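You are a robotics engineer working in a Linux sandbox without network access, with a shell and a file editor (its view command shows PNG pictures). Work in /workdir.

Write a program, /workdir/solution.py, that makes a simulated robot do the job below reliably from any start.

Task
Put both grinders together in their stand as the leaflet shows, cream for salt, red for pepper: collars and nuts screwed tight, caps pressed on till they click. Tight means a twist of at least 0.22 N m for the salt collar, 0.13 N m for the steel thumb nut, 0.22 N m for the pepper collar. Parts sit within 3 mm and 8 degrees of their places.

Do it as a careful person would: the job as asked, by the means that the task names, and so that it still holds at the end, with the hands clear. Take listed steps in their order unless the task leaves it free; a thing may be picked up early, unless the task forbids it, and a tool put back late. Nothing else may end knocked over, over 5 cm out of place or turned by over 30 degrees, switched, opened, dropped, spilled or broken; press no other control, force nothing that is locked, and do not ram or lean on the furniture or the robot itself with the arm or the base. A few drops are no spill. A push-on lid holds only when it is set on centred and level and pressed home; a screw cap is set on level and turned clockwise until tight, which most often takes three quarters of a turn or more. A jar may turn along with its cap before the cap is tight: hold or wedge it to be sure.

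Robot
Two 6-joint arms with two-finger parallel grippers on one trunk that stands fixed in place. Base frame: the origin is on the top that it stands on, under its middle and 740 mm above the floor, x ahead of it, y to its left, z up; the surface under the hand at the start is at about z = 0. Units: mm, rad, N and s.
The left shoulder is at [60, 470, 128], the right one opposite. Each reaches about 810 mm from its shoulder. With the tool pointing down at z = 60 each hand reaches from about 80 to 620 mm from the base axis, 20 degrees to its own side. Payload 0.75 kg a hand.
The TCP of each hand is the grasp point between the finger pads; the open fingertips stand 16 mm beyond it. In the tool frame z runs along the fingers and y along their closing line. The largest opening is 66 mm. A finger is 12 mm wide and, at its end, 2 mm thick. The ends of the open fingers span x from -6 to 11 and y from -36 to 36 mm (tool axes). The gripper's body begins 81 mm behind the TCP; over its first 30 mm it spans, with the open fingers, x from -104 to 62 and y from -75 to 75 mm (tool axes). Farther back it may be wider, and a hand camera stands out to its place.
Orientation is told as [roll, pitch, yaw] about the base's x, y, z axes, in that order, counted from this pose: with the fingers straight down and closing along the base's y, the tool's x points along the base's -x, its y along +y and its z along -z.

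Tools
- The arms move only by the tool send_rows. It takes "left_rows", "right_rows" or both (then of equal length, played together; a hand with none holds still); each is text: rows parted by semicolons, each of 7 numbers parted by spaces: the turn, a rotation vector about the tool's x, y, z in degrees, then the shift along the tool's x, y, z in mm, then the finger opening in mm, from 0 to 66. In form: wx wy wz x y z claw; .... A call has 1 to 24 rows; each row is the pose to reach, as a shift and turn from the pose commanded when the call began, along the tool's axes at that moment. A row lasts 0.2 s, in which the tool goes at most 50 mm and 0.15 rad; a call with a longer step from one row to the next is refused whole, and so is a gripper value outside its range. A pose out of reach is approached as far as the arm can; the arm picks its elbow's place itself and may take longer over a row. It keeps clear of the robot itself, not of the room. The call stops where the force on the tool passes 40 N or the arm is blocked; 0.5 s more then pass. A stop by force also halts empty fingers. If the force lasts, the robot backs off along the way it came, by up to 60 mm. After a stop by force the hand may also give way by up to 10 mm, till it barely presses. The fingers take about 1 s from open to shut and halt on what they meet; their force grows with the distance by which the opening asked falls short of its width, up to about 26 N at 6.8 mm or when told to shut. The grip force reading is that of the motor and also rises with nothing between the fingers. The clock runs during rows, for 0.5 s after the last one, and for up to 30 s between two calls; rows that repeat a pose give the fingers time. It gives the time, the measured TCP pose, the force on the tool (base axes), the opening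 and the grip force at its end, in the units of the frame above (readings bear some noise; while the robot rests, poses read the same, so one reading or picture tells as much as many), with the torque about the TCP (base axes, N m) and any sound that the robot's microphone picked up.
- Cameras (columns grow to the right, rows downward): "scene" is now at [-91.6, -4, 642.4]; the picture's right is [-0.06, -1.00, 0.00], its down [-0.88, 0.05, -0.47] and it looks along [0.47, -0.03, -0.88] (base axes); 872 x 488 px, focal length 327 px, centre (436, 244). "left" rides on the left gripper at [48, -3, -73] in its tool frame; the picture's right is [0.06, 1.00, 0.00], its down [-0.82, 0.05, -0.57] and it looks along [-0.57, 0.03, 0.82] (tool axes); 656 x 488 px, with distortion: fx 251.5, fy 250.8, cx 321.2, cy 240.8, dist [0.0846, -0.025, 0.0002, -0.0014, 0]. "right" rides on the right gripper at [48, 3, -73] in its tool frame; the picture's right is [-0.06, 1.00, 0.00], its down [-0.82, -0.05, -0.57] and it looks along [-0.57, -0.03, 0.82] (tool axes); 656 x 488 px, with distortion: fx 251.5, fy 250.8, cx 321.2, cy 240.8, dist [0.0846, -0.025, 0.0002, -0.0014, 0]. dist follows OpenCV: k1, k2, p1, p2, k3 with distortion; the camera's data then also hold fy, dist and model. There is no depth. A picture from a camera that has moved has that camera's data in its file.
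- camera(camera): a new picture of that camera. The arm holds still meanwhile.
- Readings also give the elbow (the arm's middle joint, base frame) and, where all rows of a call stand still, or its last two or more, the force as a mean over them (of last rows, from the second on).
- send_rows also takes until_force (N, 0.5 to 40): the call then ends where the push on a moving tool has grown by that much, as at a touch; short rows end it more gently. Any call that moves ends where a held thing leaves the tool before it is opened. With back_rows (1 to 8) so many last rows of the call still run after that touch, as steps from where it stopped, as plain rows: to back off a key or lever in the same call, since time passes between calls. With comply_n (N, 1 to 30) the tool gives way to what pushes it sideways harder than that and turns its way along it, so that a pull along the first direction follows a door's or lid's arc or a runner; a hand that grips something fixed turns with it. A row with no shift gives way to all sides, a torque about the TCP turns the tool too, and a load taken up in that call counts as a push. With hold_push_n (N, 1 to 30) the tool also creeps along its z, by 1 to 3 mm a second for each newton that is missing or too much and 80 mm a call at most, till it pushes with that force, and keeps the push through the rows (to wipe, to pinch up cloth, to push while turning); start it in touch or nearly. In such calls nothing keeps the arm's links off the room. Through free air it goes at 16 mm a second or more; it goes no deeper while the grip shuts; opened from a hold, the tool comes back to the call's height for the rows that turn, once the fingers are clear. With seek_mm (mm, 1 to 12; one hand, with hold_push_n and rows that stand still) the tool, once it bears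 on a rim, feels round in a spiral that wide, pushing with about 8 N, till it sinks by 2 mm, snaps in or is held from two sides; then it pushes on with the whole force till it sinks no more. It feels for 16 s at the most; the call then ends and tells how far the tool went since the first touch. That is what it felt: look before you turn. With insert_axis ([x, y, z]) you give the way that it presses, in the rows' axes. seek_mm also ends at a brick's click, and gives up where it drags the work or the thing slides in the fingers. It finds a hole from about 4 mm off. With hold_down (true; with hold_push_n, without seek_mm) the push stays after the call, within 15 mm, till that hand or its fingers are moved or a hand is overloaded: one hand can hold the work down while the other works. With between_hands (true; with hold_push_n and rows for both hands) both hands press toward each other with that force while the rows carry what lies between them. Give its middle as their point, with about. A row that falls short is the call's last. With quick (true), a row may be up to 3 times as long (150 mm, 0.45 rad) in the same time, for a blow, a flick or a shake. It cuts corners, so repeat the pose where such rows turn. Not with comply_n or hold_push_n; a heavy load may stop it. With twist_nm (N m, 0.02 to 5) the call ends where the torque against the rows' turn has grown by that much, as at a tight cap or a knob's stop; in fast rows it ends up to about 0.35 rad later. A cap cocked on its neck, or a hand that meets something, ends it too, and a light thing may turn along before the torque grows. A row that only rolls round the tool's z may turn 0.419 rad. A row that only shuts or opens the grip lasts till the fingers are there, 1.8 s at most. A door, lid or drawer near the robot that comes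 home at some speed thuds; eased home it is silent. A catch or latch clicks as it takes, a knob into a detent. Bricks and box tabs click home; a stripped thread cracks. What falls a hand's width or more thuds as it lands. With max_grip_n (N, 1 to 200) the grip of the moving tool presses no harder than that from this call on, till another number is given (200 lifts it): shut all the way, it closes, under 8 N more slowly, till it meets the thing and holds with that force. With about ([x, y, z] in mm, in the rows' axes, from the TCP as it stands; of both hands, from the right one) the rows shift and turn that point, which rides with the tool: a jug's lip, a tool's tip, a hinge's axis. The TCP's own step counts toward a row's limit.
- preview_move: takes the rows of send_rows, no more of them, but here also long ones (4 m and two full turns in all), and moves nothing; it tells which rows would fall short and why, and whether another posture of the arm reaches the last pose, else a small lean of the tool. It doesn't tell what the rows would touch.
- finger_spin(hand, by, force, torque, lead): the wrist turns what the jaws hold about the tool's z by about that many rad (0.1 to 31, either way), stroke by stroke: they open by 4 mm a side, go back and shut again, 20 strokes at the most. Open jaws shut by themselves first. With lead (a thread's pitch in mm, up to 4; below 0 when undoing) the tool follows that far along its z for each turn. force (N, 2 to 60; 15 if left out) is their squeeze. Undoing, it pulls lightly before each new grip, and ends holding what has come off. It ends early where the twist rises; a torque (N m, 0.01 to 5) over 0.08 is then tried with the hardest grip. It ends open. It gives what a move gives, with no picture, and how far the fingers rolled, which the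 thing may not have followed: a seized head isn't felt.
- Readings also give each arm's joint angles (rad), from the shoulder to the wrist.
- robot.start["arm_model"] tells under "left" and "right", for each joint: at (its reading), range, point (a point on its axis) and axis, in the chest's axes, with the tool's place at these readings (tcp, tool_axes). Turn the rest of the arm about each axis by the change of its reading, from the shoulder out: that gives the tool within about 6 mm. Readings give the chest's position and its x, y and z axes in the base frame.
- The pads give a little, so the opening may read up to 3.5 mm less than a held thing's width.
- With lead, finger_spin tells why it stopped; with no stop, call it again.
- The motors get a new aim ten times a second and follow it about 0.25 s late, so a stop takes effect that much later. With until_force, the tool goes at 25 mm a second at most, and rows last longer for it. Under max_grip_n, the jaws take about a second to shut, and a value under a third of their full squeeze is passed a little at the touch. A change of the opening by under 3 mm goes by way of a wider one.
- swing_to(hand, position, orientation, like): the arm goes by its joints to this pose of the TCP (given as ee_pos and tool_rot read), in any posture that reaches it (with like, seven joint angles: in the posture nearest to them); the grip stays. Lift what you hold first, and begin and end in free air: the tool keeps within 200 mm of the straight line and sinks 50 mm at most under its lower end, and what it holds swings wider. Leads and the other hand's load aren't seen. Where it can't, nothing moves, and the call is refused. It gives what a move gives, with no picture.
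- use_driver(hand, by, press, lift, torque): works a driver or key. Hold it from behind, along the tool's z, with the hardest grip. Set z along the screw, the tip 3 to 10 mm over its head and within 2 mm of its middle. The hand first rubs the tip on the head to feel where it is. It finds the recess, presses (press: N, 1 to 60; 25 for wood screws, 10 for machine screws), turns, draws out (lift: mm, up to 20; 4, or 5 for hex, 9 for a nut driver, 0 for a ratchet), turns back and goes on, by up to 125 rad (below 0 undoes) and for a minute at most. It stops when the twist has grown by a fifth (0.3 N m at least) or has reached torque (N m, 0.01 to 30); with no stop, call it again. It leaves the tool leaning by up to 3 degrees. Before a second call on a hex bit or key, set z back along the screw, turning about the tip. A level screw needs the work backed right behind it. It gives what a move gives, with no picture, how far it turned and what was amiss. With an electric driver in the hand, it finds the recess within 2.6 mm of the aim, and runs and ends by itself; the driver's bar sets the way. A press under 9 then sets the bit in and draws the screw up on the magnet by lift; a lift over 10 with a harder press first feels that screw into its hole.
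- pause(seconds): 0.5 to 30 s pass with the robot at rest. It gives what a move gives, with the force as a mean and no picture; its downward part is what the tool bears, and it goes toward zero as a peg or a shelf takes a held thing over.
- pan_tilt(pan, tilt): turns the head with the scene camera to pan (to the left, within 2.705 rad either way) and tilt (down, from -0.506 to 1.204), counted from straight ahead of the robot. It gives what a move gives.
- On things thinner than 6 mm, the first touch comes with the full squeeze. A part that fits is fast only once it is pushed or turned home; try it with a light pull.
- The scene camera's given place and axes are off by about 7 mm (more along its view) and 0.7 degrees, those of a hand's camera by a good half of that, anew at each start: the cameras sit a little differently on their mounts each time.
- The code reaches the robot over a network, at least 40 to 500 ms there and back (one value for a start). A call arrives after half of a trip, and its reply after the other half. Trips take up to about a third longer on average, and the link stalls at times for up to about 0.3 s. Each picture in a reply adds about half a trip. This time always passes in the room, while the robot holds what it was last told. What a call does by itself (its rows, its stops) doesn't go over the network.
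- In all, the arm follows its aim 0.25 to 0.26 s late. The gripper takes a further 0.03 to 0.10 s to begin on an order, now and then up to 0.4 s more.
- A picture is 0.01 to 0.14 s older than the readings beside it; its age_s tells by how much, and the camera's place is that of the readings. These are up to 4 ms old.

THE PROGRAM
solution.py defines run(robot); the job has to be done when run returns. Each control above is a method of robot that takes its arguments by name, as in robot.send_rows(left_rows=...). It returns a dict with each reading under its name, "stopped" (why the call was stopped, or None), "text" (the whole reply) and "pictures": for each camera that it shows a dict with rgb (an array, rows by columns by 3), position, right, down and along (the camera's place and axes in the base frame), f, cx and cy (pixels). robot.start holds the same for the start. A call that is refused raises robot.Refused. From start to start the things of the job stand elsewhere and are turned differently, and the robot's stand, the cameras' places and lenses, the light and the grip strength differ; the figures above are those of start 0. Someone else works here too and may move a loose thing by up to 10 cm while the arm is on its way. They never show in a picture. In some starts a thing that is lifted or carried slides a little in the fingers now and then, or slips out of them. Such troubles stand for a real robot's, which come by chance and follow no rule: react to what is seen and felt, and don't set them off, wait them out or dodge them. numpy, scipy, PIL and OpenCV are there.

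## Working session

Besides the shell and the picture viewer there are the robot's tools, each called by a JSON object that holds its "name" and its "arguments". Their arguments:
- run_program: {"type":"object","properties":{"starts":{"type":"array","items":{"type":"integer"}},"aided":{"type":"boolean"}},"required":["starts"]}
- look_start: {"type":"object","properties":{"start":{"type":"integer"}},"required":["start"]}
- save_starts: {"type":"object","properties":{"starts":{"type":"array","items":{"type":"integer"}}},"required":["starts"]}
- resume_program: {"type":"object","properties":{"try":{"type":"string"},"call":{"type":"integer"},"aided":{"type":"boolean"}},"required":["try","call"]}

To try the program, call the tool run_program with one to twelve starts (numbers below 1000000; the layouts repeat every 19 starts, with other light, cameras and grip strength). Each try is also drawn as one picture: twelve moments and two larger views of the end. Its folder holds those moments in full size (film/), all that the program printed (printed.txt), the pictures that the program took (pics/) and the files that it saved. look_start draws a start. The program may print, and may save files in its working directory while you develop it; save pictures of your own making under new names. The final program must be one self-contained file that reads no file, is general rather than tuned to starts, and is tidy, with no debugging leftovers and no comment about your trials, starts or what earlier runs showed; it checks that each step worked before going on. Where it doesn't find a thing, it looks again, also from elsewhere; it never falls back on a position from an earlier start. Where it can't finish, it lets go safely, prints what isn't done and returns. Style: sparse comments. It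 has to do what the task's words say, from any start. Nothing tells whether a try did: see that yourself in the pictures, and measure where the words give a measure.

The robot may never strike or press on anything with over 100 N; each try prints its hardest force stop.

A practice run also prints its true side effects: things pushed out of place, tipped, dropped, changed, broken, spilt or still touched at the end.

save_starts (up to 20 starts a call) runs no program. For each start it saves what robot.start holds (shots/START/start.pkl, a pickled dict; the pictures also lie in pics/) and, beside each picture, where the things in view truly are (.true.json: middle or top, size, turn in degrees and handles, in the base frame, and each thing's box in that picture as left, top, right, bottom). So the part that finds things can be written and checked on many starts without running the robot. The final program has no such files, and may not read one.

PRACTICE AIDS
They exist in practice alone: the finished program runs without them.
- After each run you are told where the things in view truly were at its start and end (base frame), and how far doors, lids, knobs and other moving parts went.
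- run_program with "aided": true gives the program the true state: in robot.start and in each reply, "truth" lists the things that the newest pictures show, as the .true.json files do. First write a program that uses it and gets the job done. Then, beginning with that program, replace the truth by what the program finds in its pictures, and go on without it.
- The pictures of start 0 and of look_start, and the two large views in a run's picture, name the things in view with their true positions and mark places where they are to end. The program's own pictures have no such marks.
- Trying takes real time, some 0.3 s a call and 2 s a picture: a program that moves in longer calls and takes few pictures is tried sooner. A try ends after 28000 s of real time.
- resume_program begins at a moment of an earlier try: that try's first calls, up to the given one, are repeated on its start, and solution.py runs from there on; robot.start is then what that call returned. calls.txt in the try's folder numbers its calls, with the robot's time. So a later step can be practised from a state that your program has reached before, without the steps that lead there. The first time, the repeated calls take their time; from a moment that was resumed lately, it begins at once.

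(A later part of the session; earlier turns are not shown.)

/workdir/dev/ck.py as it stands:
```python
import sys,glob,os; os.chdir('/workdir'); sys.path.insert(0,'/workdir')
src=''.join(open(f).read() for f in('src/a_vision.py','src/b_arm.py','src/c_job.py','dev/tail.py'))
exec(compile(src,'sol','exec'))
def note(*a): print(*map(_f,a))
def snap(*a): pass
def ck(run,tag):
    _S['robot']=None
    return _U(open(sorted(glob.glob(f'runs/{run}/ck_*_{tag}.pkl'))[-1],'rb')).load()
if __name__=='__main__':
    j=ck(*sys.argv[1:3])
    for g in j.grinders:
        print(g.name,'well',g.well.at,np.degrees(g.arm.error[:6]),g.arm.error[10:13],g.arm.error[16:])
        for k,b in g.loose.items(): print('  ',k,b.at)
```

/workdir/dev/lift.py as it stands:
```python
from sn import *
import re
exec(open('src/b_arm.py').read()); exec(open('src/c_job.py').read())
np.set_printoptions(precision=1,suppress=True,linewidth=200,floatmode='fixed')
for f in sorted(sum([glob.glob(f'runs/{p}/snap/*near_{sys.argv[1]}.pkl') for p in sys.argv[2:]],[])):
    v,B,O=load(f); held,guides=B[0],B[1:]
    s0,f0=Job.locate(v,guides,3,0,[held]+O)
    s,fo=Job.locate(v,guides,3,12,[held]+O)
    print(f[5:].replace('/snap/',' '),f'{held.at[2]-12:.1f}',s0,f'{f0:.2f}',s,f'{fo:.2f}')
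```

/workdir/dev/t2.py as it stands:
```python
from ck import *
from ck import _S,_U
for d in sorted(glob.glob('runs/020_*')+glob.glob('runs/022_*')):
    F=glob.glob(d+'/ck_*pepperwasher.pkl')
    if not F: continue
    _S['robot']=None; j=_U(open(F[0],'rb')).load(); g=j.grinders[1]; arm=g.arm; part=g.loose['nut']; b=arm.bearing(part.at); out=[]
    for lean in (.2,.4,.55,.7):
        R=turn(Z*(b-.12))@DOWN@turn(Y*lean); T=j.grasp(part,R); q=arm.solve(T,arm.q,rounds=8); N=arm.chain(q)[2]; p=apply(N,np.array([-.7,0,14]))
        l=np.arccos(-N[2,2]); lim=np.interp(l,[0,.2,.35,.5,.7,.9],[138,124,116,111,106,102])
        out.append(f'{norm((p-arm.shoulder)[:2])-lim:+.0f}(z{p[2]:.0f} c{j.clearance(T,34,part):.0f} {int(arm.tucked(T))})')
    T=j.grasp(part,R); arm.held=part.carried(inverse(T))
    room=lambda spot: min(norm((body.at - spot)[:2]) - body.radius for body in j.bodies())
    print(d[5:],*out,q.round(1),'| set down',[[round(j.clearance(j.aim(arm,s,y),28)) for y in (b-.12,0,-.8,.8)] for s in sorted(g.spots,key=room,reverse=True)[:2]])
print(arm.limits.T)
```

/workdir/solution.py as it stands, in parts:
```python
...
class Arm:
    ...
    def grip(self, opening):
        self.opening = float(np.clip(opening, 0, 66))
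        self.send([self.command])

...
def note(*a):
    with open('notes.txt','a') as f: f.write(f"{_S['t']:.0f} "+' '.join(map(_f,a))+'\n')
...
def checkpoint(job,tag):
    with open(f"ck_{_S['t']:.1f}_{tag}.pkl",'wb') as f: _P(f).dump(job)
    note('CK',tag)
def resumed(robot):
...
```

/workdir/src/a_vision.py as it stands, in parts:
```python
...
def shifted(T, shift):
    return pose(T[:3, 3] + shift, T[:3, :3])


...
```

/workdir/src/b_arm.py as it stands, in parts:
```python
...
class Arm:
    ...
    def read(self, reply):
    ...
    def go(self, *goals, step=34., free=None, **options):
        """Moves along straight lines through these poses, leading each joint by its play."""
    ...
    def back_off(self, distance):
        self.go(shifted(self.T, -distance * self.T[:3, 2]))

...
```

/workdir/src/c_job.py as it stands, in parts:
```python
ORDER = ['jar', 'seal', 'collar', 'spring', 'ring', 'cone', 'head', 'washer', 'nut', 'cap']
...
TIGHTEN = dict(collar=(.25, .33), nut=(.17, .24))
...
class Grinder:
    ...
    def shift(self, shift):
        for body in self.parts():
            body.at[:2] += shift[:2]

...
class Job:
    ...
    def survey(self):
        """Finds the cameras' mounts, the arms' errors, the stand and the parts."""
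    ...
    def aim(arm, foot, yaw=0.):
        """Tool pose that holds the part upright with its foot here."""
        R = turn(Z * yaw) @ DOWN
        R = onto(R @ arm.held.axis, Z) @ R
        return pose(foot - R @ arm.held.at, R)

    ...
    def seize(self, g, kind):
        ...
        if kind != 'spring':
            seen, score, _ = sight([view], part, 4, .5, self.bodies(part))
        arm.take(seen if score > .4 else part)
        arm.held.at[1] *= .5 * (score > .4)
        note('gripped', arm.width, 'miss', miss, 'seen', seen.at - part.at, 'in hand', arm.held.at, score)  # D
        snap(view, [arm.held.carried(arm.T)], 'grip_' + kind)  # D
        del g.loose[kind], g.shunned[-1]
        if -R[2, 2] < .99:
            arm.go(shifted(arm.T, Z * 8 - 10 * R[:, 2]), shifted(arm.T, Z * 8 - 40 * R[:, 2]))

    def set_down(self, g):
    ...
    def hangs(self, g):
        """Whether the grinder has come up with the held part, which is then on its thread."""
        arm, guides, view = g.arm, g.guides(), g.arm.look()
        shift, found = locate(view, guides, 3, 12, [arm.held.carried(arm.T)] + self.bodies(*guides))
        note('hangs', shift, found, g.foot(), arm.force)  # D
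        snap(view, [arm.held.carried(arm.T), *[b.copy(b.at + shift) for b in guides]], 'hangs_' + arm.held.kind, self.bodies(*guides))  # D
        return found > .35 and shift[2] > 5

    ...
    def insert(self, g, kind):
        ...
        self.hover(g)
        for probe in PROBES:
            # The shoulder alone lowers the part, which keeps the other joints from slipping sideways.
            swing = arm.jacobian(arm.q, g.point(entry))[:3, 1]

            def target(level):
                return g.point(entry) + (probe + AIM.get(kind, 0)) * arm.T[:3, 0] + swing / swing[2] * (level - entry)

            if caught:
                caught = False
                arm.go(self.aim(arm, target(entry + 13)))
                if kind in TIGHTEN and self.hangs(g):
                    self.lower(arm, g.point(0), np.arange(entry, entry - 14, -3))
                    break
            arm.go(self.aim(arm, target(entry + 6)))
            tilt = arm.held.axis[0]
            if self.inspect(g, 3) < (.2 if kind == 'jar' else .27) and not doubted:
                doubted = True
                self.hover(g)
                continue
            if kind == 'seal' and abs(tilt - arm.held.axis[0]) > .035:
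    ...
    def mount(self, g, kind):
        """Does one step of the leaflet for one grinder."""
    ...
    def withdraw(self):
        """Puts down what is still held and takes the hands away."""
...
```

```bash
cd /workdir; sed -i "s/arm=g.arm; part/arm=g.arm; arm.shoulder=arm.points[1]; part/" dev/t2.py; cd dev; python3 t2.py
```

```text
020_start13 +12(z8 c64 1) +23(z6 c61 1) +27(z5 c53 1) +31(z4 c42 1) [ 1.7  0.1  2.4 -0.0  1.3  0.1] | set down [[2, -23, 5, 5], [42, -18, 10, 10]]
020_start14 -10(z9 c55 1) +1(z9 c47 1) +6(z9 c44 1) +11(z9 c42 1) [1.5 0.1 2.5 0.0 1.3 0.1] | set down [[35, -40, -12, -12], [2, -40, -12, -12]]
020_start16 +7(z10 c55 1) +18(z10 c47 1) +24(z9 c39 1) +28(z9 c41 1) [1.4 0.1 2.4 0.0 1.3 0.0] | set down [[2, -43, -16, -16], [28, -46, -18, -18]]
020_start18 -7(z10 c55 1) +5(z11 c47 1) +10(z12 c43 1) +15(z12 c42 1) [1.5 0.1 2.4 0.1 1.3 0.1] | set down [[38, -39, -11, -11], [2, -34, -6, -6]]
020_start19 +7(z8 c58 1) +18(z7 c50 1) +23(z5 c51 1) +26(z4 c42 1) [1.5 0.1 2.4 0.0 1.3 0.1] | set down [[42, -36, -8, -8], [2, -38, -10, -10]]
020_start20 -8(z9 c55 1) +3(z9 c47 1) +9(z8 c43 1) +13(z8 c42 1) [ 1.5  0.1  2.5  0.0  1.3 -0.0] | set down [[34, -41, -13, -13], [-3, -41, -13, -13]]
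020_start21 -8(z11 c55 1) +3(z12 c47 1) +9(z12 c41 1) +14(z11 c42 1) [1.4 0.1 2.4 0.1 1.3 0.1] | set down [[2, -45, -17, -17], [29, -44, -16, -16]]
020_start22 -12(z10 c59 1) -0(z11 c51 1) +5(z12 c53 1) +10(z11 c42 1) [1.5 0.1 2.5 0.1 1.3 0.0] | set down [[-5, -29, -1, -1], [42, -30, -2, -2]]
020_start24 +1(z11 c59 1) +12(z12 c51 1) +18(z12 c52 1) +23(z12 c42 1) [ 1.5  0.1  2.4  0.1  1.3 -0.0] | set down [[2, -48, -20, -20], [39, -38, -10, -10]]
020_start25 -1(z8 c64 1) +9(z8 c58 1) +14(z7 c53 1) +17(z6 c42 1) [ 1.7  0.1  2.4 -0.1  1.3  0.1] | set down [[2, -17, 11, 11], [42, -20, 8, 8]]Traceback (most recent call last):
  File "/workdir/dev/t2.py", line 6, in <module>
    _S['robot']=None; j=_U(open(F[0],'rb')).load(); g=j.grinders[1]; arm=g.arm; arm.shoulder=arm.points[1]; part=g.loose['nut']; b=arm.bearing(part.at); out=[]
                        ~~~~~~~~~~~~~~~~~~~~~~~~^^
  File "sol", line 1561, in persistent_load
KeyError: 'Lab'
```

```bash
cd /workdir; python3 - <<'E'
s=open('src/c_job.py').read()
a="            arm.go(shifted(arm.T, Z * 8 - 10 * R[:, 2]), shifted(arm.T, Z * 8 - 40 * R[:, 2]))\n"
assert a in s
open('src/c_job.py','w').write(s.replace(a,"            arm.back_off(40)\n"))
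E
sed -i 's/Job.locate/locate/g' dev/lift.py; python3 dev/lift.py collar '020_*' '022_*' | awk '{print $1,$2,$3,$(NF-1),$NF}' | tr -d ']' | sort -k4 -n | awk 'NR<8||$4>2' | column -c 200; python3 dev/lift.py nut '020_start1[34689]' '022_*' | awk '{print $1,$2,$3,$(NF-1),$NF}' | tr -d ']' | sort -k4 -n | tail -4
```

```text
020_start14 0971.3_84_l_near_nut.pkl 127.6 5.0 0.49
020_start14 1008.3_91_l_near_nut.pkl 127.5 5.1 0.52
020_start14 0867.1_56_l_near_nut.pkl 130.6 5.5 0.48
020_start14 0724.5_23_l_near_nut.pkl 129.1 5.9 0.54bash: column: command not found
```

```bash
cd /workdir; python3 dev/lift.py collar '020_*' '022_*' | awk '{print $1,$2,$3,$(NF-1),$NF}' | tr -d ']' | sort -k4 -n > /tmp/o.txt; wc -l /tmp/o.txt; head -5 /tmp/o.txt; tail -22 /tmp/o.txt
```

```text
61 /tmp/o.txt
022_start55 0240.5_45_r_near_collar.pkl 75.7 -6.0 0.62
022_start55 0246.2_46_r_near_collar.pkl 73.2 -4.6 0.69
020_start13 0215.9_40_l_near_collar.pkl 85.4 -4.2 0.67
022_start55 0177.2_34_r_near_collar.pkl 75.0 -3.9 0.63
020_start22 0288.9_53_r_near_collar.pkl 78.0 -3.1 0.54
020_start19 0377.4_60_l_near_collar.pkl 85.6 5.8 0.67
022_start55 0222.6_42_r_near_collar.pkl 73.6 5.8 0.46
022_start40 0184.4_42_r_near_collar.pkl 84.4 5.9 0.72
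022_start55 0228.5_43_r_near_collar.pkl 73.4 5.9 0.54
020_start16 0192.3_41_l_near_collar.pkl 81.9 6.2 0.71
020_start24 0346.6_55_r_near_collar.pkl 84.3 6.2 0.62
020_start16 0280.8_50_r_near_collar.pkl 85.6 6.9 0.65
020_start16 0285.9_51_r_near_collar.pkl 77.1 7.0 0.64
022_start55 0205.8_39_r_near_collar.pkl 76.1 7.6 0.46
020_start21 0408.8_55_r_near_collar.pkl 84.0 8.0 0.58
022_start43 0160.4_30_r_near_collar.pkl 82.7 8.0 0.71
020_start20 0205.4_40_l_near_collar.pkl 83.9 8.1 0.73
022_start38 0176.3_30_r_near_collar.pkl 83.4 8.2 0.68
020_start18 0330.9_56_l_near_collar.pkl 77.2 8.9 0.59
020_start20 0211.2_41_l_near_collar.pkl 77.5 9.0 0.66
020_start21 0253.8_43_l_near_collar.pkl 85.9 9.1 0.55
020_start22 0196.4_40_l_near_collar.pkl 85.1 9.1 0.62
020_start18 0326.0_55_l_near_collar.pkl 75.9 9.8 0.59
022_start55 0183.1_35_r_near_collar.pkl 74.9 10.0 0.58
022_start55 0189.0_36_r_near_collar.pkl 75.0 10.4 0.59
020_start24 0239.6_44_l_near_collar.pkl 84.1 10.8 0.66
022_start55 0172.8_33_r_near_collar.pkl 83.1 11.3 0.66
```

```bash
cd /workdir; python3 - <<'E'
s=open('src/c_job.py').read()
a="""            if caught:
                caught = False
                arm.go(self.aim(arm, target(entry + 13)))
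                if kind in TIGHTEN and self.hangs(g):
"""
b="""            # A collar is only eased, since the jar may already hang on it.
            if caught and kind != 'collar':
                caught = False
                arm.go(self.aim(arm, target(entry + 13)))
                if kind == 'nut' and self.hangs(g):
"""
assert a in s
open('src/c_job.py','w').write(s.replace(a,b))
E
cat > dev/x11.py <<'E'
class Lab(Job):
    def insert(self,g,kind):
        what=self.plot.pop((g.name,kind),None)
        if what is not None:
            note('LAB believed stand shifted',what)
            for each in self.grinders: each.shift(np.array(what,float))
        super().insert(g,kind)
def run(robot):
    robot,job=resumed(robot)
    try:
        if job is None:
            job=Lab(robot); job.survey(); job.grinders[1].arm.grip(66); checkpoint(job,'survey')
            k=int(abs(robot.start['left_ee_pos'][0]*10)+abs(robot.start['right_ee_pos'][1]*10))%8
            job.plot=[{('salt','jar'):(-70,20)},{('pepper','seal'):(75,-25)},{('salt','cone'):(60,30)},{('pepper','cap'):(-60,-20)},{},{},{},{}][k]
        for i,kind in enumerate(ORDER):
            for g in job.grinders:
                if len(g.stack)==i: job.mount(g,kind); checkpoint(job,g.name+kind)
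    except Failed as e: print('Stopped:',e); job.withdraw()
    for g in job.grinders: print(g.name,ORDER[len(g.stack):])
E
dev/build.sh x11; python3 -m pyflakes solution.py 2>/dev/null | head; sed -n '/def find_stand/,/# Moving/p;/def insert/,/def measure/p' src/c_job.py
```

```text
    def find_stand(self, g):
        """Searches for the stand, with what is in it, round its last place; returns how far it has moved."""
        idle = self.other(g)
        middle = np.mean([each.well.at[:2] for each in self.grinders], 0)
        crowns, views, found = [each.crown() for each in self.grinders], [], []
        self.park(g)
        for shifts in ([(-30, 50), (60, 30)], [(-70, -10), (20, -20), (110, -10)]):
            if not found:
                views += self.views_of(idle.arm, middle + np.array(shifts) * [1, idle.arm.side], 140 + max(crown.at[2] for crown in crowns))
                found = self.pair([search(views, crown, crown.at[:2] - 125, crown.at[:2] + 125, [crown.at[2]]) for crown in crowns], .3)
                note('find stand', [b.at for b in found], 'was', [b.at for b in crowns])  # D
                for view in views: snap(view, found, 'find_stand')  # D
        shifts = [seen.at - crown.at for crown, seen in zip(crowns, found)]
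        for each, shift in zip(self.grinders, shifts):
            each.shift(shift)
        self.park(idle)
        if not found:
            raise Failed('the stand cannot be found')
        return max(norm(shift[:2]) for shift in shifts)

    # Moving
    def insert(self, g, kind):
        """Brings the held part down onto its seat, lifting and aiming anew wherever it catches."""
        arm, entry, caught, doubted = g.arm, ENTRY[kind], False, False
        self.hover(g)
        for probe in PROBES:
            # The shoulder alone lowers the part, which keeps the other joints from slipping sideways.
            swing = arm.jacobian(arm.q, g.point(entry))[:3, 1]

            def target(level):
                return g.point(entry) + (probe + AIM.get(kind, 0)) * arm.T[:3, 0] + swing / swing[2] * (level - entry)

            # A collar is only eased, since the jar may already hang on it.
            if caught and kind != 'collar':
                caught = False
                arm.go(self.aim(arm, target(entry + 13)))
                if kind == 'nut' and self.hangs(g):
                    self.lower(arm, g.point(0), np.arange(entry, entry - 14, -3))
                    break
            arm.go(self.aim(arm, target(entry + 6)))
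            tilt = arm.held.axis[0]
            if self.inspect(g, 3) < (.2 if kind == 'jar' else .27) and not doubted:
                doubted = True
                self.hover(g)
                continue
            if kind == 'seal' and abs(tilt - arm.held.axis[0]) > .035:
                # The side that caught has been tipped up.
                probe = .8 * np.sign(tilt - arm.held.axis[0])
            for _ in range(3):
                goal = target(g.foot()[2])
                note('   off', apply(arm.T, arm.held.at) - goal, g.foot()[2], 'probe', probe)  # D
                if norm(apply(arm.T, arm.held.at) - goal) < .7:
                    break
                arm.go(self.aim(arm, goal), free=WRIST)
            if not self.lower(arm, g.point(0), (entry - 3, entry - 7), free=SHOULDER):
                if g.foot()[2] > REST[kind] + 9:
                    arm.go(self.aim(arm, g.point(REST[kind] + 5)), until_force=14)
                if g.foot()[2] < REST[kind] + 10 and (kind != 'washer' or g.foot()[2] > REST[kind]):
                    depth = 4 if kind == 'washer' else 12
                    self.lower(arm, g.point(0), np.arange(min(g.foot()[2] - 3, REST[kind]), REST[kind] - depth, -3))
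            note('peck', kind, g.foot(), 'rest', REST[kind])  # D
            if g.foot()[2] + min(arm.held.at[2] - TIP, 0) * (kind == 'seal') < PAST[kind]:
                break
            entry, caught = min(g.foot()[2], ENTRY[kind]), True
        else:
            raise Failed(f'the {kind} does not go on')
        g.pending, g.levels = g.blank[kind].copy(g.point(REST[kind])), []
        if kind == 'cap' and not arm.clicked:
            arm.bear(15, 3)
        if kind == 'washer':
            # The fingers cannot open inside the head's rim, so the washer slides down the last of the shaft.
            for _ in range(3):
                low = g.crown().point(g.crown().height)[2] + 2.3 - apply(arm.T, Z * TIP)[2]
                note('   tips', apply(arm.T, Z * TIP)[2] - PLATE)  # D
                if low < 1:
                    break
                arm.go(shifted(arm.T, Z * low), free=SHOULDER)

    def measure(self, g, view, depth):
```

{"name": "run_program", "arguments": {"starts": [56,58,59,60,62,63,65,66,69,71,72,74]}}

```text
start 56: the program ran to its end; ended at 2793 s after 2208 calls; force stops 0; side effects: none; picture: runs/024_start56/film.png
truly, at the start (base frame, mm): grinder stand middle [180.0, -20.0, 15.0], turned -90.0 degrees; rock salt jar middle [246.0, 301.0, 43.0], turned -94.0 degrees; jar seal middle [151.0, 308.0, 13.0], turned -94.0 degrees; burr spring middle [50.0, 157.0, 9.0], turned -94.0 degrees; ring burr middle [125.0, 152.0, 11.0], turned -94.0 degrees; cone burr middle [90.0, 194.0, 11.0], turned -94.0 degrees; salt twist head middle [234.0, 146.0, 21.0], turned -94.0 degrees; nylon washer middle [56.0, 237.0, 13.0], turned -94.0 degrees; peppercorn jar middle [244.0, -345.0, 43.0], turned -89.0 degrees;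 jar seal middle [149.0, -348.0, 13.0], turned -89.0 degrees; burr spring middle [55.0, -192.0, 9.0], turned -89.0 degrees; ring burr middle [130.0, -190.0, 11.0], turned -89.0 degrees; cone burr middle [93.0, -231.0, 11.0], turned -89.0 degrees; pepper twist head middle [240.0, -189.0, 21.0], turned -89.0 degrees; nylon washer middle [57.0, -272.0, 13.0], turned -89.0 degrees; salt collar middle [240.0, 224.0, 34.0], turned -94.0 degrees
truly, at the end (base frame, mm): grinder stand middle [186.0, -15.0, 15.0], turned -89.0 degrees; rock salt jar middle [193.0, 36.0, 51.0], turned 26.0 degrees; salt twist head middle [193.0, 37.0, 112.0], turned 6.0 degrees; peppercorn jar middle [196.0, -67.0, 51.0], turned 35.0 degrees; jar seal middle [195.0, -68.0, 76.0], turned -10.0 degrees; pepper twist head middle [196.0, -67.0, 112.0], turned 83.0 degrees; nylon washer middle [196.0, -67.0, 128.0], turned 78.0 degrees; salt collar middle [193.0, 36.0, 108.0], turned -142.0 degrees; salt dust cap middle [193.0, 37.0, 137.0], turned -93.0 degrees; pepper collar middle [196.0, -67.0, 108.0], turned -166.0 degrees; steel thumb nut middle [196.0, -67.0, 135.0], turned 46.0 degrees; pepper dust cap middle [196.0, -67.0, 137.0], turned -79.0 degrees; salt parts tray middle [150.0, 233.0, 6.0], turned -94.0 degrees; pepper parts tray middle [152.0, -271.0, 6.0], turned -88.0 degrees; grinder leaflet middle [492.0, -17.0, 133.0], turned -97.0 degrees; blue napkin middle [465.0, 555.0, 22.0], its own corners [[455.0, 601.0, 1.0], [364.0, 583.0, 27.0], [410.0, 517.0, 1.0], [545.0, 565.0, 31.0]], 25% lying open
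salt []
pepper []

start 58: the program ran to its end; ended at 2844 s after 1627 calls; force stops 0; side effects: none; picture: runs/024_start58/film.png
truly, at the start (base frame, mm): grinder stand middle [204.0, -29.0, 15.0], turned -79.0 degrees; rock salt jar middle [250.0, 318.0, 43.0], turned -90.0 degrees; jar seal middle [155.0, 318.0, 13.0], turned -90.0 degrees; burr spring middle [65.0, 160.0, 9.0], turned -90.0 degrees; ring burr middle [140.0, 160.0, 11.0], turned -90.0 degrees; cone burr middle [102.0, 200.0, 11.0], turned -90.0 degrees; salt twist head middle [250.0, 162.0, 21.0], turned -90.0 degrees; nylon washer middle [65.0, 240.0, 13.0], turned -90.0 degrees; peppercorn jar middle [250.0, -358.0, 43.0], turned -90.0 degrees; jar seal middle [155.0, -358.0, 13.0], turned -90.0 degrees; burr spring middle [65.0, -200.0, 9.0], turned -90.0 degrees; ring burr middle [140.0, -200.0, 11.0], turned -90.0 degrees; cone burr middle [102.0, -240.0, 11.0], turned -90.0 degrees; pepper twist head middle [250.0, -202.0, 21.0], turned -90.0 degrees; nylon washer middle [65.0, -280.0, 13.0], turned -90.0 degrees; salt collar middle [250.0, 240.0, 34.0], turned -90.0 degrees
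truly, at the end (base frame, mm): grinder stand middle [202.0, -33.0, 15.0], turned -80.0 degrees; rock salt jar middle [202.0, 19.0, 51.0], turned -117.0 degrees; jar seal middle [201.0, 20.0, 76.0], turned -115.0 degrees; salt twist head middle [202.0, 20.0, 112.0], turned -108.0 degrees; peppercorn jar middle [219.0, -82.0, 51.0], turned 94.0 degrees; jar seal middle [219.0, -83.0, 76.0], turned 49.0 degrees; pepper twist head middle [220.0, -82.0, 112.0], turned -105.0 degrees; nylon washer middle [219.0, -82.0, 128.0], turned -89.0 degrees; salt collar middle [202.0, 19.0, 108.0], turned 72.0 degrees; steel thumb nut middle [202.0, 19.0, 135.0], turned 35.0 degrees; salt dust cap middle [165.0, 241.0, 15.0], turned -90.0 degrees; pepper collar middle [219.0, -82.0, 108.0], turned -106.0 degrees; steel thumb nut middle [65.0, -358.0, 10.0], turned -90.0 degrees; pepper dust cap middle [165.0, -280.0, 15.0], turned -90.0 degrees; salt parts tray middle [160.0, 241.0, 6.0], turned -90.0 degrees; pepper parts tray middle [160.0, -280.0, 6.0], turned -90.0 degrees
Stopped: the nut does not get tight
salt ['nut', 'cap']
pepper ['nut', 'cap']

start 59: the program ran to its end; ended at 1373 s after 1057 calls; force stops 0; side effects: none; picture: runs/024_start59/film.png
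truly, at the start (base frame, mm): grinder stand middle [195.0, -18.0, 15.0], turned -106.0 degrees; rock salt jar middle [250.0, 318.0, 43.0], turned -90.0 degrees; jar seal middle [155.0, 318.0, 13.0], turned -90.0 degrees; burr spring middle [65.0, 160.0, 9.0], turned -90.0 degrees; ring burr middle [140.0, 160.0, 11.0], turned -90.0 degrees; cone burr middle [102.0, 200.0, 11.0], turned -90.0 degrees; salt twist head middle [250.0, 162.0, 21.0], turned -90.0 degrees; nylon washer middle [65.0, 240.0, 13.0], turned -90.0 degrees; peppercorn jar middle [250.0, -353.0, 43.0], turned -90.0 degrees; jar seal middle [155.0, -353.0, 13.0], turned -90.0 degrees; burr spring middle [65.0, -194.0, 9.0], turned -90.0 degrees; ring burr middle [140.0, -195.0, 11.0], turned -90.0 degrees; cone burr middle [102.0, -235.0, 11.0], turned -90.0 degrees; pepper twist head middle [250.0, -197.0, 21.0], turned -90.0 degrees; nylon washer middle [65.0, -274.0, 13.0], turned -90.0 degrees; salt collar middle [250.0, 240.0, 34.0], turned -90.0 degrees
truly, at the end (base frame, mm): grinder stand middle [195.0, -23.0, 15.0], turned -108.0 degrees; rock salt jar middle [218.0, 23.0, 51.0], turned 108.0 degrees; salt twist head middle [218.0, 24.0, 112.0], turned 141.0 degrees; peppercorn jar middle [187.0, -76.0, 51.0], turned 30.0 degrees; jar seal middle [186.0, -75.0, 76.0], turned -19.0 degrees; pepper twist head middle [187.0, -75.0, 112.0], turned -89.0 degrees; nylon washer middle [186.0, -75.0, 128.0], turned -84.0 degrees; salt collar middle [218.0, 23.0, 108.0], turned -62.0 degrees; salt dust cap middle [218.0, 24.0, 137.0], turned -85.0 degrees; pepper collar middle [187.0, -76.0, 108.0], turned -173.0 degrees; steel thumb nut middle [187.0, -76.0, 135.0], turned -102.0 degrees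; pepper dust cap middle [187.0, -75.0, 137.0], turned -89.0 degrees; salt parts tray middle [160.0, 241.0, 6.0], turned -90.0 degrees; pepper parts tray middle [158.0, -270.0, 6.0], turned -89.0 degrees; grinder leaflet middle [522.0, -73.0, 133.0], turned -109.0 degrees; blue napkin middle [465.0, 555.0, 22.0], its own corners [[454.0, 601.0, 1.0], [363.0, 583.0, 27.0], [410.0, 517.0, 1.0], [544.0, 565.0, 31.0]], 25% lying open
salt []
pepper []

start 60: the program ran to its end; ended at 1416 s after 1031 calls; force stops 0; side effects: none; picture: runs/024_start60/film.png
truly, at the start (base frame, mm): grinder stand middle [174.0, -14.0, 15.0], turned -78.0 degrees; rock salt jar middle [247.0, 322.0, 43.0], turned -88.0 degrees; jar seal middle [152.0, 318.0, 13.0], turned -88.0 degrees; burr spring middle [68.0, 157.0, 9.0], turned -88.0 degrees; ring burr middle [143.0, 160.0, 11.0], turned -88.0 degrees; cone burr middle [103.0, 199.0, 11.0], turned -88.0 degrees; salt twist head middle [252.0, 166.0, 21.0], turned -88.0 degrees; nylon washer middle [65.0, 237.0, 13.0], turned -88.0 degrees; peppercorn jar middle [235.0, -353.0, 43.0], turned -90.0 degrees; jar seal middle [140.0, -354.0, 13.0], turned -90.0 degrees; burr spring middle [49.0, -197.0, 9.0], turned -90.0 degrees; ring burr middle [124.0, -196.0, 11.0], turned -90.0 degrees; cone burr middle [86.0, -237.0, 11.0], turned -90.0 degrees; pepper twist head middle [234.0, -197.0, 21.0], turned -90.0 degrees; nylon washer middle [49.0, -277.0, 13.0], turned -90.0 degrees; salt collar middle [250.0, 244.0, 34.0], turned -88.0 degrees
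truly, at the end (base frame, mm): grinder stand middle [177.0, -21.0, 15.0], turned -78.0 degrees; rock salt jar middle [174.0, 31.0, 51.0], turned 110.0 degrees; jar seal middle [173.0, 31.0, 76.0], turned 127.0 degrees; salt twist head middle [174.0, 31.0, 112.0], turned 123.0 degrees; peppercorn jar middle [195.0, -70.0, 51.0], turned -113.0 degrees; jar seal middle [195.0, -70.0, 76.0], turned -174.0 degrees; pepper twist head middle [194.0, -70.0, 112.0], turned -15.0 degrees; nylon washer middle [195.0, -69.0, 128.0], turned -9.0 degrees; salt collar middle [174.0, 31.0, 108.0], turned -66.0 degrees; salt dust cap middle [174.0, 31.0, 137.0], turned -89.0 degrees; pepper collar middle [195.0, -70.0, 108.0], turned 43.0 degrees; steel thumb nut middle [195.0, -70.0, 135.0], turned -25.0 degrees; pepper dust cap middle [194.0, -70.0, 137.0], turned -90.0 degrees; salt parts tray middle [160.0, 241.0, 6.0], turned -88.0 degrees; pepper parts tray middle [143.0, -276.0, 6.0], turned -90.0 degrees; grinder leaflet middle [507.0, -101.0, 133.0], turned -108.0 degrees
salt []
pepper []

start 62: the program ran to its end; ended at 582 s after 541 calls; force stops 0; side effects: none; picture: runs/024_start62/film.png
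truly, at the start (base frame, mm): grinder stand middle [192.0, -17.0, 15.0], turned -95.0 degrees; rock salt jar middle [241.0, 309.0, 43.0], turned -93.0 degrees; jar seal middle [146.0, 314.0, 13.0], turned -93.0 degrees; ring burr middle [122.0, 157.0, 11.0], turned -93.0 degrees; cone burr middle [86.0, 200.0, 11.0], turned -93.0 degrees; salt twist head middle [232.0, 153.0, 21.0], turned -93.0 degrees; nylon washer middle [52.0, 242.0, 13.0], turned -93.0 degrees; peppercorn jar middle [243.0, -355.0, 43.0], turned -94.0 degrees; jar seal middle [148.0, -348.0, 13.0], turned -94.0 degrees; ring burr middle [144.0, -190.0, 11.0], turned -94.0 degrees; cone burr middle [103.0, -227.0, 11.0], turned -94.0 degrees; pepper twist head middle [253.0, -199.0, 21.0], turned -94.0 degrees; nylon washer middle [64.0, -264.0, 13.0], turned -94.0 degrees; salt collar middle [236.0, 231.0, 34.0], turned -93.0 degrees; steel thumb nut middle [56.0, 319.0, 10.0], turned -93.0 degrees; salt dust cap middle [152.0, 236.0, 15.0], turned -93.0 degrees
truly, at the end (base frame, mm): grinder stand middle [191.0, -15.0, 15.0], turned -95.0 degrees; rock salt jar middle [203.0, 36.0, 51.0], turned -152.0 degrees; burr spring middle [203.0, 36.0, 100.0], turned -92.0 degrees; ring burr middle [203.0, 36.0, 101.0], turned -93.0 degrees; cone burr middle [86.0, 200.0, 11.0], turned -93.0 degrees; salt twist head middle [232.0, 153.0, 21.0], turned -93.0 degrees; nylon washer middle [52.0, 242.0, 13.0], turned -93.0 degrees; peppercorn jar middle [195.0, -68.0, 51.0], turned -105.0 degrees; jar seal middle [196.0, -68.0, 76.0], turned -150.0 degrees; burr spring middle [196.0, -67.0, 100.0], turned -93.0 degrees; ring burr middle [354.0, -89.0, 15.0], turned -168.0 degrees; cone burr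 middle [103.0, -227.0, 11.0], turned -94.0 degrees; pepper twist head middle [253.0, -199.0, 21.0], turned -94.0 degrees; nylon washer middle [64.0, -264.0, 13.0], turned -94.0 degrees; salt collar middle [203.0, 36.0, 108.0], turned 36.0 degrees; steel thumb nut middle [56.0, 320.0, 10.0], turned -93.0 degrees
Stopped: the ring cannot be found within reach
salt ['cone', 'head', 'washer', 'nut', 'cap']
pepper ['ring', 'cone', 'head', 'washer', 'nut', 'cap']

start 63: the program ran to its end; ended at 1498 s after 993 calls; force stops 0; side effects: none; picture: runs/024_start63/film.png
truly, at the start (base frame, mm): grinder stand middle [136.0, -21.0, 15.0], turned -85.0 degrees; rock salt jar middle [244.0, 304.0, 43.0], turned -93.0 degrees; jar seal middle [149.0, 309.0, 13.0], turned -93.0 degrees; ring burr middle [126.0, 152.0, 11.0], turned -93.0 degrees; cone burr middle [90.0, 194.0, 11.0], turned -93.0 degrees; salt twist head middle [236.0, 149.0, 21.0], turned -93.0 degrees; nylon washer middle [55.0, 235.0, 13.0], turned -93.0 degrees; peppercorn jar middle [230.0, -350.0, 43.0], turned -88.0 degrees; jar seal middle [135.0, -353.0, 13.0], turned -88.0 degrees; burr spring middle [40.0, -197.0, 9.0], turned -88.0 degrees; ring burr middle [115.0, -195.0, 11.0], turned -88.0 degrees; cone burr middle [78.0, -236.0, 11.0], turned -88.0 degrees; pepper twist head middle [225.0, -194.0, 21.0], turned -88.0 degrees; nylon washer middle [43.0, -277.0, 13.0], turned -88.0 degrees; salt collar middle [240.0, 226.0, 34.0], turned -93.0 degrees; steel thumb nut middle [59.0, 313.0, 10.0], turned -93.0 degrees
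truly, at the end (base frame, mm): grinder stand middle [136.0, -26.0, 15.0], turned -86.0 degrees; rock salt jar middle [140.0, 26.0, 51.0], turned -161.0 degrees; salt twist head middle [141.0, 26.0, 112.0], turned -126.0 degrees; peppercorn jar middle [148.0, -78.0, 51.0], turned 147.0 degrees; jar seal middle [148.0, -79.0, 76.0], turned 87.0 degrees; pepper twist head middle [149.0, -79.0, 112.0], turned 164.0 degrees; nylon washer middle [148.0, -79.0, 128.0], turned 159.0 degrees; salt collar middle [140.0, 26.0, 108.0], turned 14.0 degrees; salt dust cap middle [141.0, 26.0, 137.0], turned -91.0 degrees; pepper collar middle [148.0, -78.0, 108.0], turned -56.0 degrees; steel thumb nut middle [148.0, -78.0, 135.0], turned 151.0 degrees; pepper dust cap middle [149.0, -79.0, 137.0], turned -90.0 degrees; salt parts tray middle [150.0, 231.0, 6.0], turned -93.0 degrees; pepper parts tray middle [135.0, -283.0, 6.0], turned -90.0 degrees; grinder leaflet middle [538.0, -84.0, 133.0], turned -97.0 degrees; blue napkin middle [465.0, 555.0, 22.0], its own corners [[454.0, 601.0, 1.0], [363.0, 583.0, 27.0], [410.0, 517.0, 1.0], [544.0, 565.0, 31.0]], 25% lying open
salt []
pepper []

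start 65: the program ran to its end; ended at 1537 s after 1013 calls; force stops 0; side effects: none; picture: runs/024_start65/film.png
truly, at the start (base frame, mm): grinder stand middle [180.0, -20.0, 15.0], turned -90.0 degrees; rock salt jar middle [254.0, 305.0, 43.0], turned -95.0 degrees; jar seal middle [159.0, 312.0, 13.0], turned -95.0 degrees; burr spring middle [57.0, 162.0, 9.0], turned -95.0 degrees; ring burr middle [131.0, 156.0, 11.0], turned -95.0 degrees; cone burr middle [97.0, 199.0, 11.0], turned -95.0 degrees; salt twist head middle [241.0, 149.0, 21.0], turned -95.0 degrees; nylon washer middle [63.0, 242.0, 13.0], turned -95.0 degrees; peppercorn jar middle [235.0, -351.0, 43.0], turned -90.0 degrees; jar seal middle [140.0, -351.0, 13.0], turned -90.0 degrees; ring burr middle [125.0, -193.0, 11.0], turned -90.0 degrees; cone burr middle [87.0, -233.0, 11.0], turned -90.0 degrees; pepper twist head middle [235.0, -195.0, 21.0], turned -90.0 degrees; nylon washer middle [50.0, -273.0, 13.0], turned -90.0 degrees; salt collar middle [247.0, 227.0, 34.0], turned -95.0 degrees; steel thumb nut middle [69.0, 319.0, 10.0], turned -95.0 degrees
truly, at the end (base frame, mm): grinder stand middle [182.0, -28.0, 15.0], turned -92.0 degrees; rock salt jar middle [193.0, 24.0, 51.0], turned -111.0 degrees; salt twist head middle [193.0, 24.0, 112.0], turned -83.0 degrees; peppercorn jar middle [189.0, -80.0, 51.0], turned 80.0 degrees; jar seal middle [189.0, -80.0, 76.0], turned 16.0 degrees; pepper twist head middle [189.0, -80.0, 112.0], turned 113.0 degrees; nylon washer middle [189.0, -80.0, 128.0], turned 119.0 degrees; salt collar middle [193.0, 24.0, 108.0], turned 10.0 degrees; salt dust cap middle [193.0, 24.0, 137.0], turned -93.0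 degrees; pepper collar middle [189.0, -80.0, 108.0], turned -127.0 degrees; steel thumb nut middle [189.0, -80.0, 135.0], turned 106.0 degrees; pepper dust cap middle [189.0, -80.0, 137.0], turned -90.0 degrees; salt parts tray middle [158.0, 235.0, 6.0], turned -95.0 degrees; pepper parts tray middle [145.0, -274.0, 6.0], turned -90.0 degrees; grinder leaflet middle [490.0, 24.0, 133.0], turned -89.0 degrees; blue napkin middle [465.0, 555.0, 22.0], its own corners [[455.0, 601.0, 1.0], [364.0, 583.0, 27.0], [410.0, 517.0, 1.0], [545.0, 565.0, 31.0]], 25% lying open
salt []
pepper []

start 66: the program ran to its end; ended at 1286 s after 1013 calls; force stops 0; side effects: none; picture: runs/024_start66/film.png
truly, at the start (base frame, mm): grinder stand middle [200.0, -4.0, 15.0], turned -91.0 degrees; rock salt jar middle [250.0, 318.0, 43.0], turned -90.0 degrees; jar seal middle [155.0, 318.0, 13.0], turned -90.0 degrees; burr spring middle [65.0, 160.0, 9.0], turned -90.0 degrees; ring burr middle [140.0, 160.0, 11.0], turned -90.0 degrees; cone burr middle [102.0, 200.0, 11.0], turned -90.0 degrees; salt twist head middle [250.0, 162.0, 21.0], turned -90.0 degrees; nylon washer middle [65.0, 240.0, 13.0], turned -90.0 degrees; peppercorn jar middle [250.0, -358.0, 43.0], turned -90.0 degrees; jar seal middle [155.0, -358.0, 13.0], turned -90.0 degrees; burr spring middle [65.0, -200.0, 9.0], turned -90.0 degrees; ring burr middle [140.0, -200.0, 11.0], turned -90.0 degrees; cone burr middle [102.0, -240.0, 11.0], turned -90.0 degrees; pepper twist head middle [250.0, -202.0, 21.0], turned -90.0 degrees; nylon washer middle [65.0, -280.0, 13.0], turned -90.0 degrees; salt collar middle [250.0, 240.0, 34.0], turned -90.0 degrees
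truly, at the end (base frame, mm): grinder stand middle [201.0, -1.0, 15.0], turned -92.0 degrees; rock salt jar middle [210.0, 51.0, 51.0], turned -156.0 degrees; salt twist head middle [209.0, 51.0, 112.0], turned -143.0 degrees; peppercorn jar middle [207.0, -52.0, 51.0], turned 119.0 degrees; jar seal middle [207.0, -52.0, 76.0], turned 73.0 degrees; pepper twist head middle [207.0, -52.0, 112.0], turned -158.0 degrees; nylon washer middle [207.0, -52.0, 128.0], turned -159.0 degrees; salt collar middle [210.0, 51.0, 108.0], turned 31.0 degrees; salt dust cap middle [209.0, 51.0, 137.0], turned -90.0 degrees; pepper collar middle [207.0, -52.0, 108.0], turned -81.0 degrees; steel thumb nut middle [207.0, -52.0, 135.0], turned -171.0 degrees; pepper dust cap middle [207.0, -52.0, 137.0], turned -90.0 degrees; salt parts tray middle [160.0, 242.0, 6.0], turned -90.0 degrees; pepper parts tray middle [160.0, -280.0, 6.0], turned -90.0 degrees; grinder leaflet middle [516.0, -99.0, 133.0], turned -78.0 degrees; blue napkin middle [465.0, 555.0, 22.0], its own corners [[455.0, 601.0, 1.0], [364.0, 583.0, 27.0], [410.0, 517.0, 1.0], [545.0, 565.0, 31.0]], 25% lying open
salt []
pepper []

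start 69: the program ran to its end; ended at 1413 s after 1177 calls; force stops 0; side effects: none; picture: runs/024_start69/film.png
truly, at the start (base frame, mm): grinder stand middle [154.0, -23.0, 15.0], turned -72.0 degrees; rock salt jar middle [244.0, 311.0, 43.0], turned -93.0 degrees; jar seal middle [149.0, 317.0, 13.0], turned -93.0 degrees; burr spring middle [51.0, 164.0, 9.0], turned -93.0 degrees; ring burr middle [125.0, 160.0, 11.0], turned -93.0 degrees; cone burr middle [90.0, 202.0, 11.0], turned -93.0 degrees; salt twist head middle [235.0, 155.0, 21.0], turned -93.0 degrees; nylon washer middle [55.0, 244.0, 13.0], turned -93.0 degrees; peppercorn jar middle [250.0, -358.0, 43.0], turned -90.0 degrees; jar seal middle [155.0, -358.0, 13.0], turned -90.0 degrees; burr spring middle [65.0, -200.0, 9.0], turned -90.0 degrees; ring burr middle [140.0, -200.0, 11.0], turned -90.0 degrees; cone burr middle [102.0, -240.0, 11.0], turned -90.0 degrees; pepper twist head middle [250.0, -202.0, 21.0], turned -90.0 degrees; nylon washer middle [65.0, -280.0, 13.0], turned -90.0 degrees; salt collar middle [240.0, 233.0, 34.0], turned -93.0 degrees
truly, at the end (base frame, mm): grinder stand middle [155.0, -20.0, 15.0], turned -73.0 degrees; rock salt jar middle [148.0, 32.0, 51.0], turned 109.0 degrees; salt twist head middle [149.0, 32.0, 112.0], turned 116.0 degrees; peppercorn jar middle [177.0, -68.0, 51.0], turned -4.0 degrees; jar seal middle [178.0, -67.0, 76.0], turned -50.0 degrees; pepper twist head middle [177.0, -68.0, 112.0], turned 14.0 degrees; nylon washer middle [178.0, -69.0, 128.0], turned 15.0 degrees; salt collar middle [148.0, 32.0, 108.0], turned -67.0 degrees; salt dust cap middle [149.0, 32.0, 137.0], turned -89.0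 degrees; pepper collar middle [177.0, -68.0, 108.0], turned 125.0 degrees; steel thumb nut middle [177.0, -68.0, 135.0], turned 4.0 degrees; pepper dust cap middle [177.0, -68.0, 137.0], turned -90.0 degrees; salt parts tray middle [150.0, 240.0, 6.0], turned -94.0 degrees; pepper parts tray middle [160.0, -280.0, 6.0], turned -90.0 degrees; grinder leaflet middle [458.0, -100.0, 133.0], turned -95.0 degrees; blue napkin middle [465.0, 555.0, 22.0], its own corners [[455.0, 601.0, 1.0], [364.0, 583.0, 27.0], [410.0, 517.0, 1.0], [545.0, 565.0, 31.0]], 25% lying open
salt []
pepper []

start 71: the program ran to its end; ended at 1126 s after 967 calls; force stops 0; side effects: none; picture: runs/024_start71/film.png
truly, at the start (base frame, mm): grinder stand middle [203.0, -26.0, 15.0], turned -83.0 degrees; rock salt jar middle [253.0, 316.0, 43.0], turned -93.0 degrees; jar seal middle [158.0, 321.0, 13.0], turned -93.0 degrees; burr spring middle [60.0, 168.0, 9.0], turned -93.0 degrees; ring burr middle [135.0, 164.0, 11.0], turned -93.0 degrees; cone burr middle [99.0, 206.0, 11.0], turned -93.0 degrees; salt twist head middle [244.0, 160.0, 21.0], turned -93.0 degrees; nylon washer middle [64.0, 248.0, 13.0], turned -93.0 degrees; peppercorn jar middle [250.0, -358.0, 43.0], turned -90.0 degrees; jar seal middle [155.0, -358.0, 13.0], turned -90.0 degrees; burr spring middle [65.0, -200.0, 9.0], turned -90.0 degrees; ring burr middle [140.0, -200.0, 11.0], turned -90.0 degrees; cone burr middle [102.0, -240.0, 11.0], turned -90.0 degrees; pepper twist head middle [250.0, -202.0, 21.0], turned -90.0 degrees; nylon washer middle [65.0, -280.0, 13.0], turned -90.0 degrees; salt collar middle [249.0, 238.0, 34.0], turned -93.0 degrees
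truly, at the end (base frame, mm): grinder stand middle [204.0, -24.0, 15.0], turned -83.0 degrees; rock salt jar middle [206.0, 29.0, 51.0], turned 113.0 degrees; jar seal middle [206.0, 29.0, 76.0], turned 128.0 degrees; salt twist head middle [206.0, 29.0, 112.0], turned 126.0 degrees; peppercorn jar middle [218.0, -74.0, 51.0], turned -105.0 degrees; jar seal middle [218.0, -74.0, 76.0], turned -154.0 degrees; pepper twist head middle [217.0, -73.0, 112.0], turned -92.0 degrees; nylon washer middle [218.0, -74.0, 128.0], turned -87.0 degrees; salt collar middle [206.0, 29.0, 108.0], turned -55.0 degrees; salt dust cap middle [206.0, 29.0, 137.0], turned -93.0 degrees; pepper collar middle [218.0, -74.0, 108.0], turned 30.0 degrees; steel thumb nut middle [218.0, -74.0, 135.0], turned -100.0 degrees; pepper dust cap middle [217.0, -73.0, 137.0], turned -90.0 degrees; salt parts tray middle [159.0, 244.0, 6.0], turned -93.0 degrees; pepper parts tray middle [160.0, -283.0, 6.0], turned -90.0 degrees; grinder leaflet middle [508.0, -72.0, 133.0], turned -79.0 degrees
salt []
pepper []

start 72: the program ran to its end; ended at 1202 s after 1034 calls; force stops 0; side effects: none; picture: runs/024_start72/film.png
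truly, at the start (base frame, mm): grinder stand middle [235.0, -10.0, 15.0], turned -80.0 degrees; rock salt jar middle [244.0, 320.0, 43.0], turned -90.0 degrees; jar seal middle [149.0, 319.0, 13.0], turned -90.0 degrees; burr spring middle [60.0, 161.0, 9.0], turned -90.0 degrees; ring burr middle [135.0, 161.0, 11.0], turned -90.0 degrees; cone burr middle [97.0, 201.0, 11.0], turned -90.0 degrees; salt twist head middle [245.0, 164.0, 21.0], turned -90.0 degrees; nylon washer middle [60.0, 241.0, 13.0], turned -90.0 degrees; peppercorn jar middle [250.0, -358.0, 43.0], turned -90.0 degrees; jar seal middle [155.0, -358.0, 13.0], turned -90.0 degrees; burr spring middle [65.0, -200.0, 9.0], turned -90.0 degrees; ring burr middle [140.0, -200.0, 11.0], turned -90.0 degrees; cone burr middle [102.0, -240.0, 11.0], turned -90.0 degrees; pepper twist head middle [250.0, -202.0, 21.0], turned -90.0 degrees; nylon washer middle [65.0, -280.0, 13.0], turned -90.0 degrees; salt collar middle [245.0, 242.0, 34.0], turned -90.0 degrees
truly, at the end (base frame, mm): grinder stand middle [237.0, -16.0, 15.0], turned -81.0 degrees; rock salt jar middle [237.0, 37.0, 51.0], turned -101.0 degrees; salt twist head middle [236.0, 38.0, 112.0], turned -130.0 degrees; peppercorn jar middle [253.0, -66.0, 51.0], turned -30.0 degrees; jar seal middle [254.0, -66.0, 76.0], turned -71.0 degrees; pepper twist head middle [253.0, -65.0, 112.0], turned 142.0 degrees; nylon washer middle [253.0, -65.0, 128.0], turned 142.0 degrees; salt collar middle [237.0, 37.0, 108.0], turned 86.0 degrees; salt dust cap middle [236.0, 38.0, 137.0], turned -90.0 degrees; pepper collar middle [253.0, -66.0, 108.0], turned 128.0 degrees; steel thumb nut middle [253.0, -66.0, 135.0], turned 129.0 degrees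; pepper dust cap middle [253.0, -65.0, 137.0], turned -90.0 degrees; salt parts tray middle [155.0, 242.0, 6.0], turned -90.0 degrees; pepper parts tray middle [160.0, -281.0, 6.0], turned -90.0 degrees; grinder leaflet middle [465.0, -78.0, 133.0], turned -96.0 degrees; blue napkin middle [465.0, 555.0, 22.0], its own corners [[455.0, 601.0, 1.0], [364.0, 583.0, 27.0], [410.0, 517.0, 1.0], [545.0, 565.0, 31.0]], 25% lying open
salt []
pepper []

start 74: the program ran to its end; ended at 1097 s after 932 calls; force stops 0; side effects: none; picture: runs/024_start74/film.png
truly, at the start (base frame, mm): grinder stand middle [233.0, -36.0, 15.0], turned -89.0 degrees; rock salt jar middle [250.0, 318.0, 43.0], turned -90.0 degrees; jar seal middle [155.0, 318.0, 13.0], turned -90.0 degrees; burr spring middle [65.0, 160.0, 9.0], turned -90.0 degrees; ring burr middle [140.0, 160.0, 11.0], turned -90.0 degrees; cone burr middle [102.0, 200.0, 11.0], turned -90.0 degrees; salt twist head middle [250.0, 162.0, 21.0], turned -90.0 degrees; nylon washer middle [65.0, 240.0, 13.0], turned -90.0 degrees; peppercorn jar middle [250.0, -358.0, 43.0], turned -90.0 degrees; jar seal middle [155.0, -358.0, 13.0], turned -90.0 degrees; burr spring middle [65.0, -200.0, 9.0], turned -90.0 degrees; ring burr middle [140.0, -200.0, 11.0], turned -90.0 degrees; cone burr middle [102.0, -240.0, 11.0], turned -90.0 degrees; pepper twist head middle [250.0, -202.0, 21.0], turned -90.0 degrees; nylon washer middle [65.0, -280.0, 13.0], turned -90.0 degrees; salt collar middle [250.0, 240.0, 34.0], turned -90.0 degrees
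truly, at the end (base frame, mm): grinder stand middle [233.0, -35.0, 15.0], turned -89.0 degrees; rock salt jar middle [240.0, 18.0, 51.0], turned -108.0 degrees; jar seal middle [239.0, 18.0, 76.0], turned -109.0 degrees; salt twist head middle [240.0, 18.0, 112.0], turned -102.0 degrees; nylon washer middle [240.0, 18.0, 128.0], turned -103.0 degrees; peppercorn jar middle [241.0, -86.0, 51.0], turned -150.0 degrees; jar seal middle [242.0, -85.0, 76.0], turned 166.0 degrees; pepper twist head middle [241.0, -85.0, 112.0], turned -149.0 degrees; nylon washer middle [241.0, -86.0, 128.0], turned -98.0 degrees; salt collar middle [240.0, 18.0, 108.0], turned 81.0 degrees; steel thumb nut middle [240.0, 18.0, 135.0], turned -171.0 degrees; salt dust cap middle [165.0, 246.0, 15.0], turned -91.0 degrees; pepper collar middle [241.0, -86.0, 108.0], turned -45.0 degrees; steel thumb nut middle [68.0, -369.0, 10.0], turned -88.0 degrees; pepper dust cap middle [166.0, -288.0, 15.0], turned -88.0 degrees; salt parts tray middle [160.0, 246.0, 6.0], turned -91.0 degrees
Stopped: the nut was not gripped well
salt ['cap']
pepper ['nut', 'cap']
```

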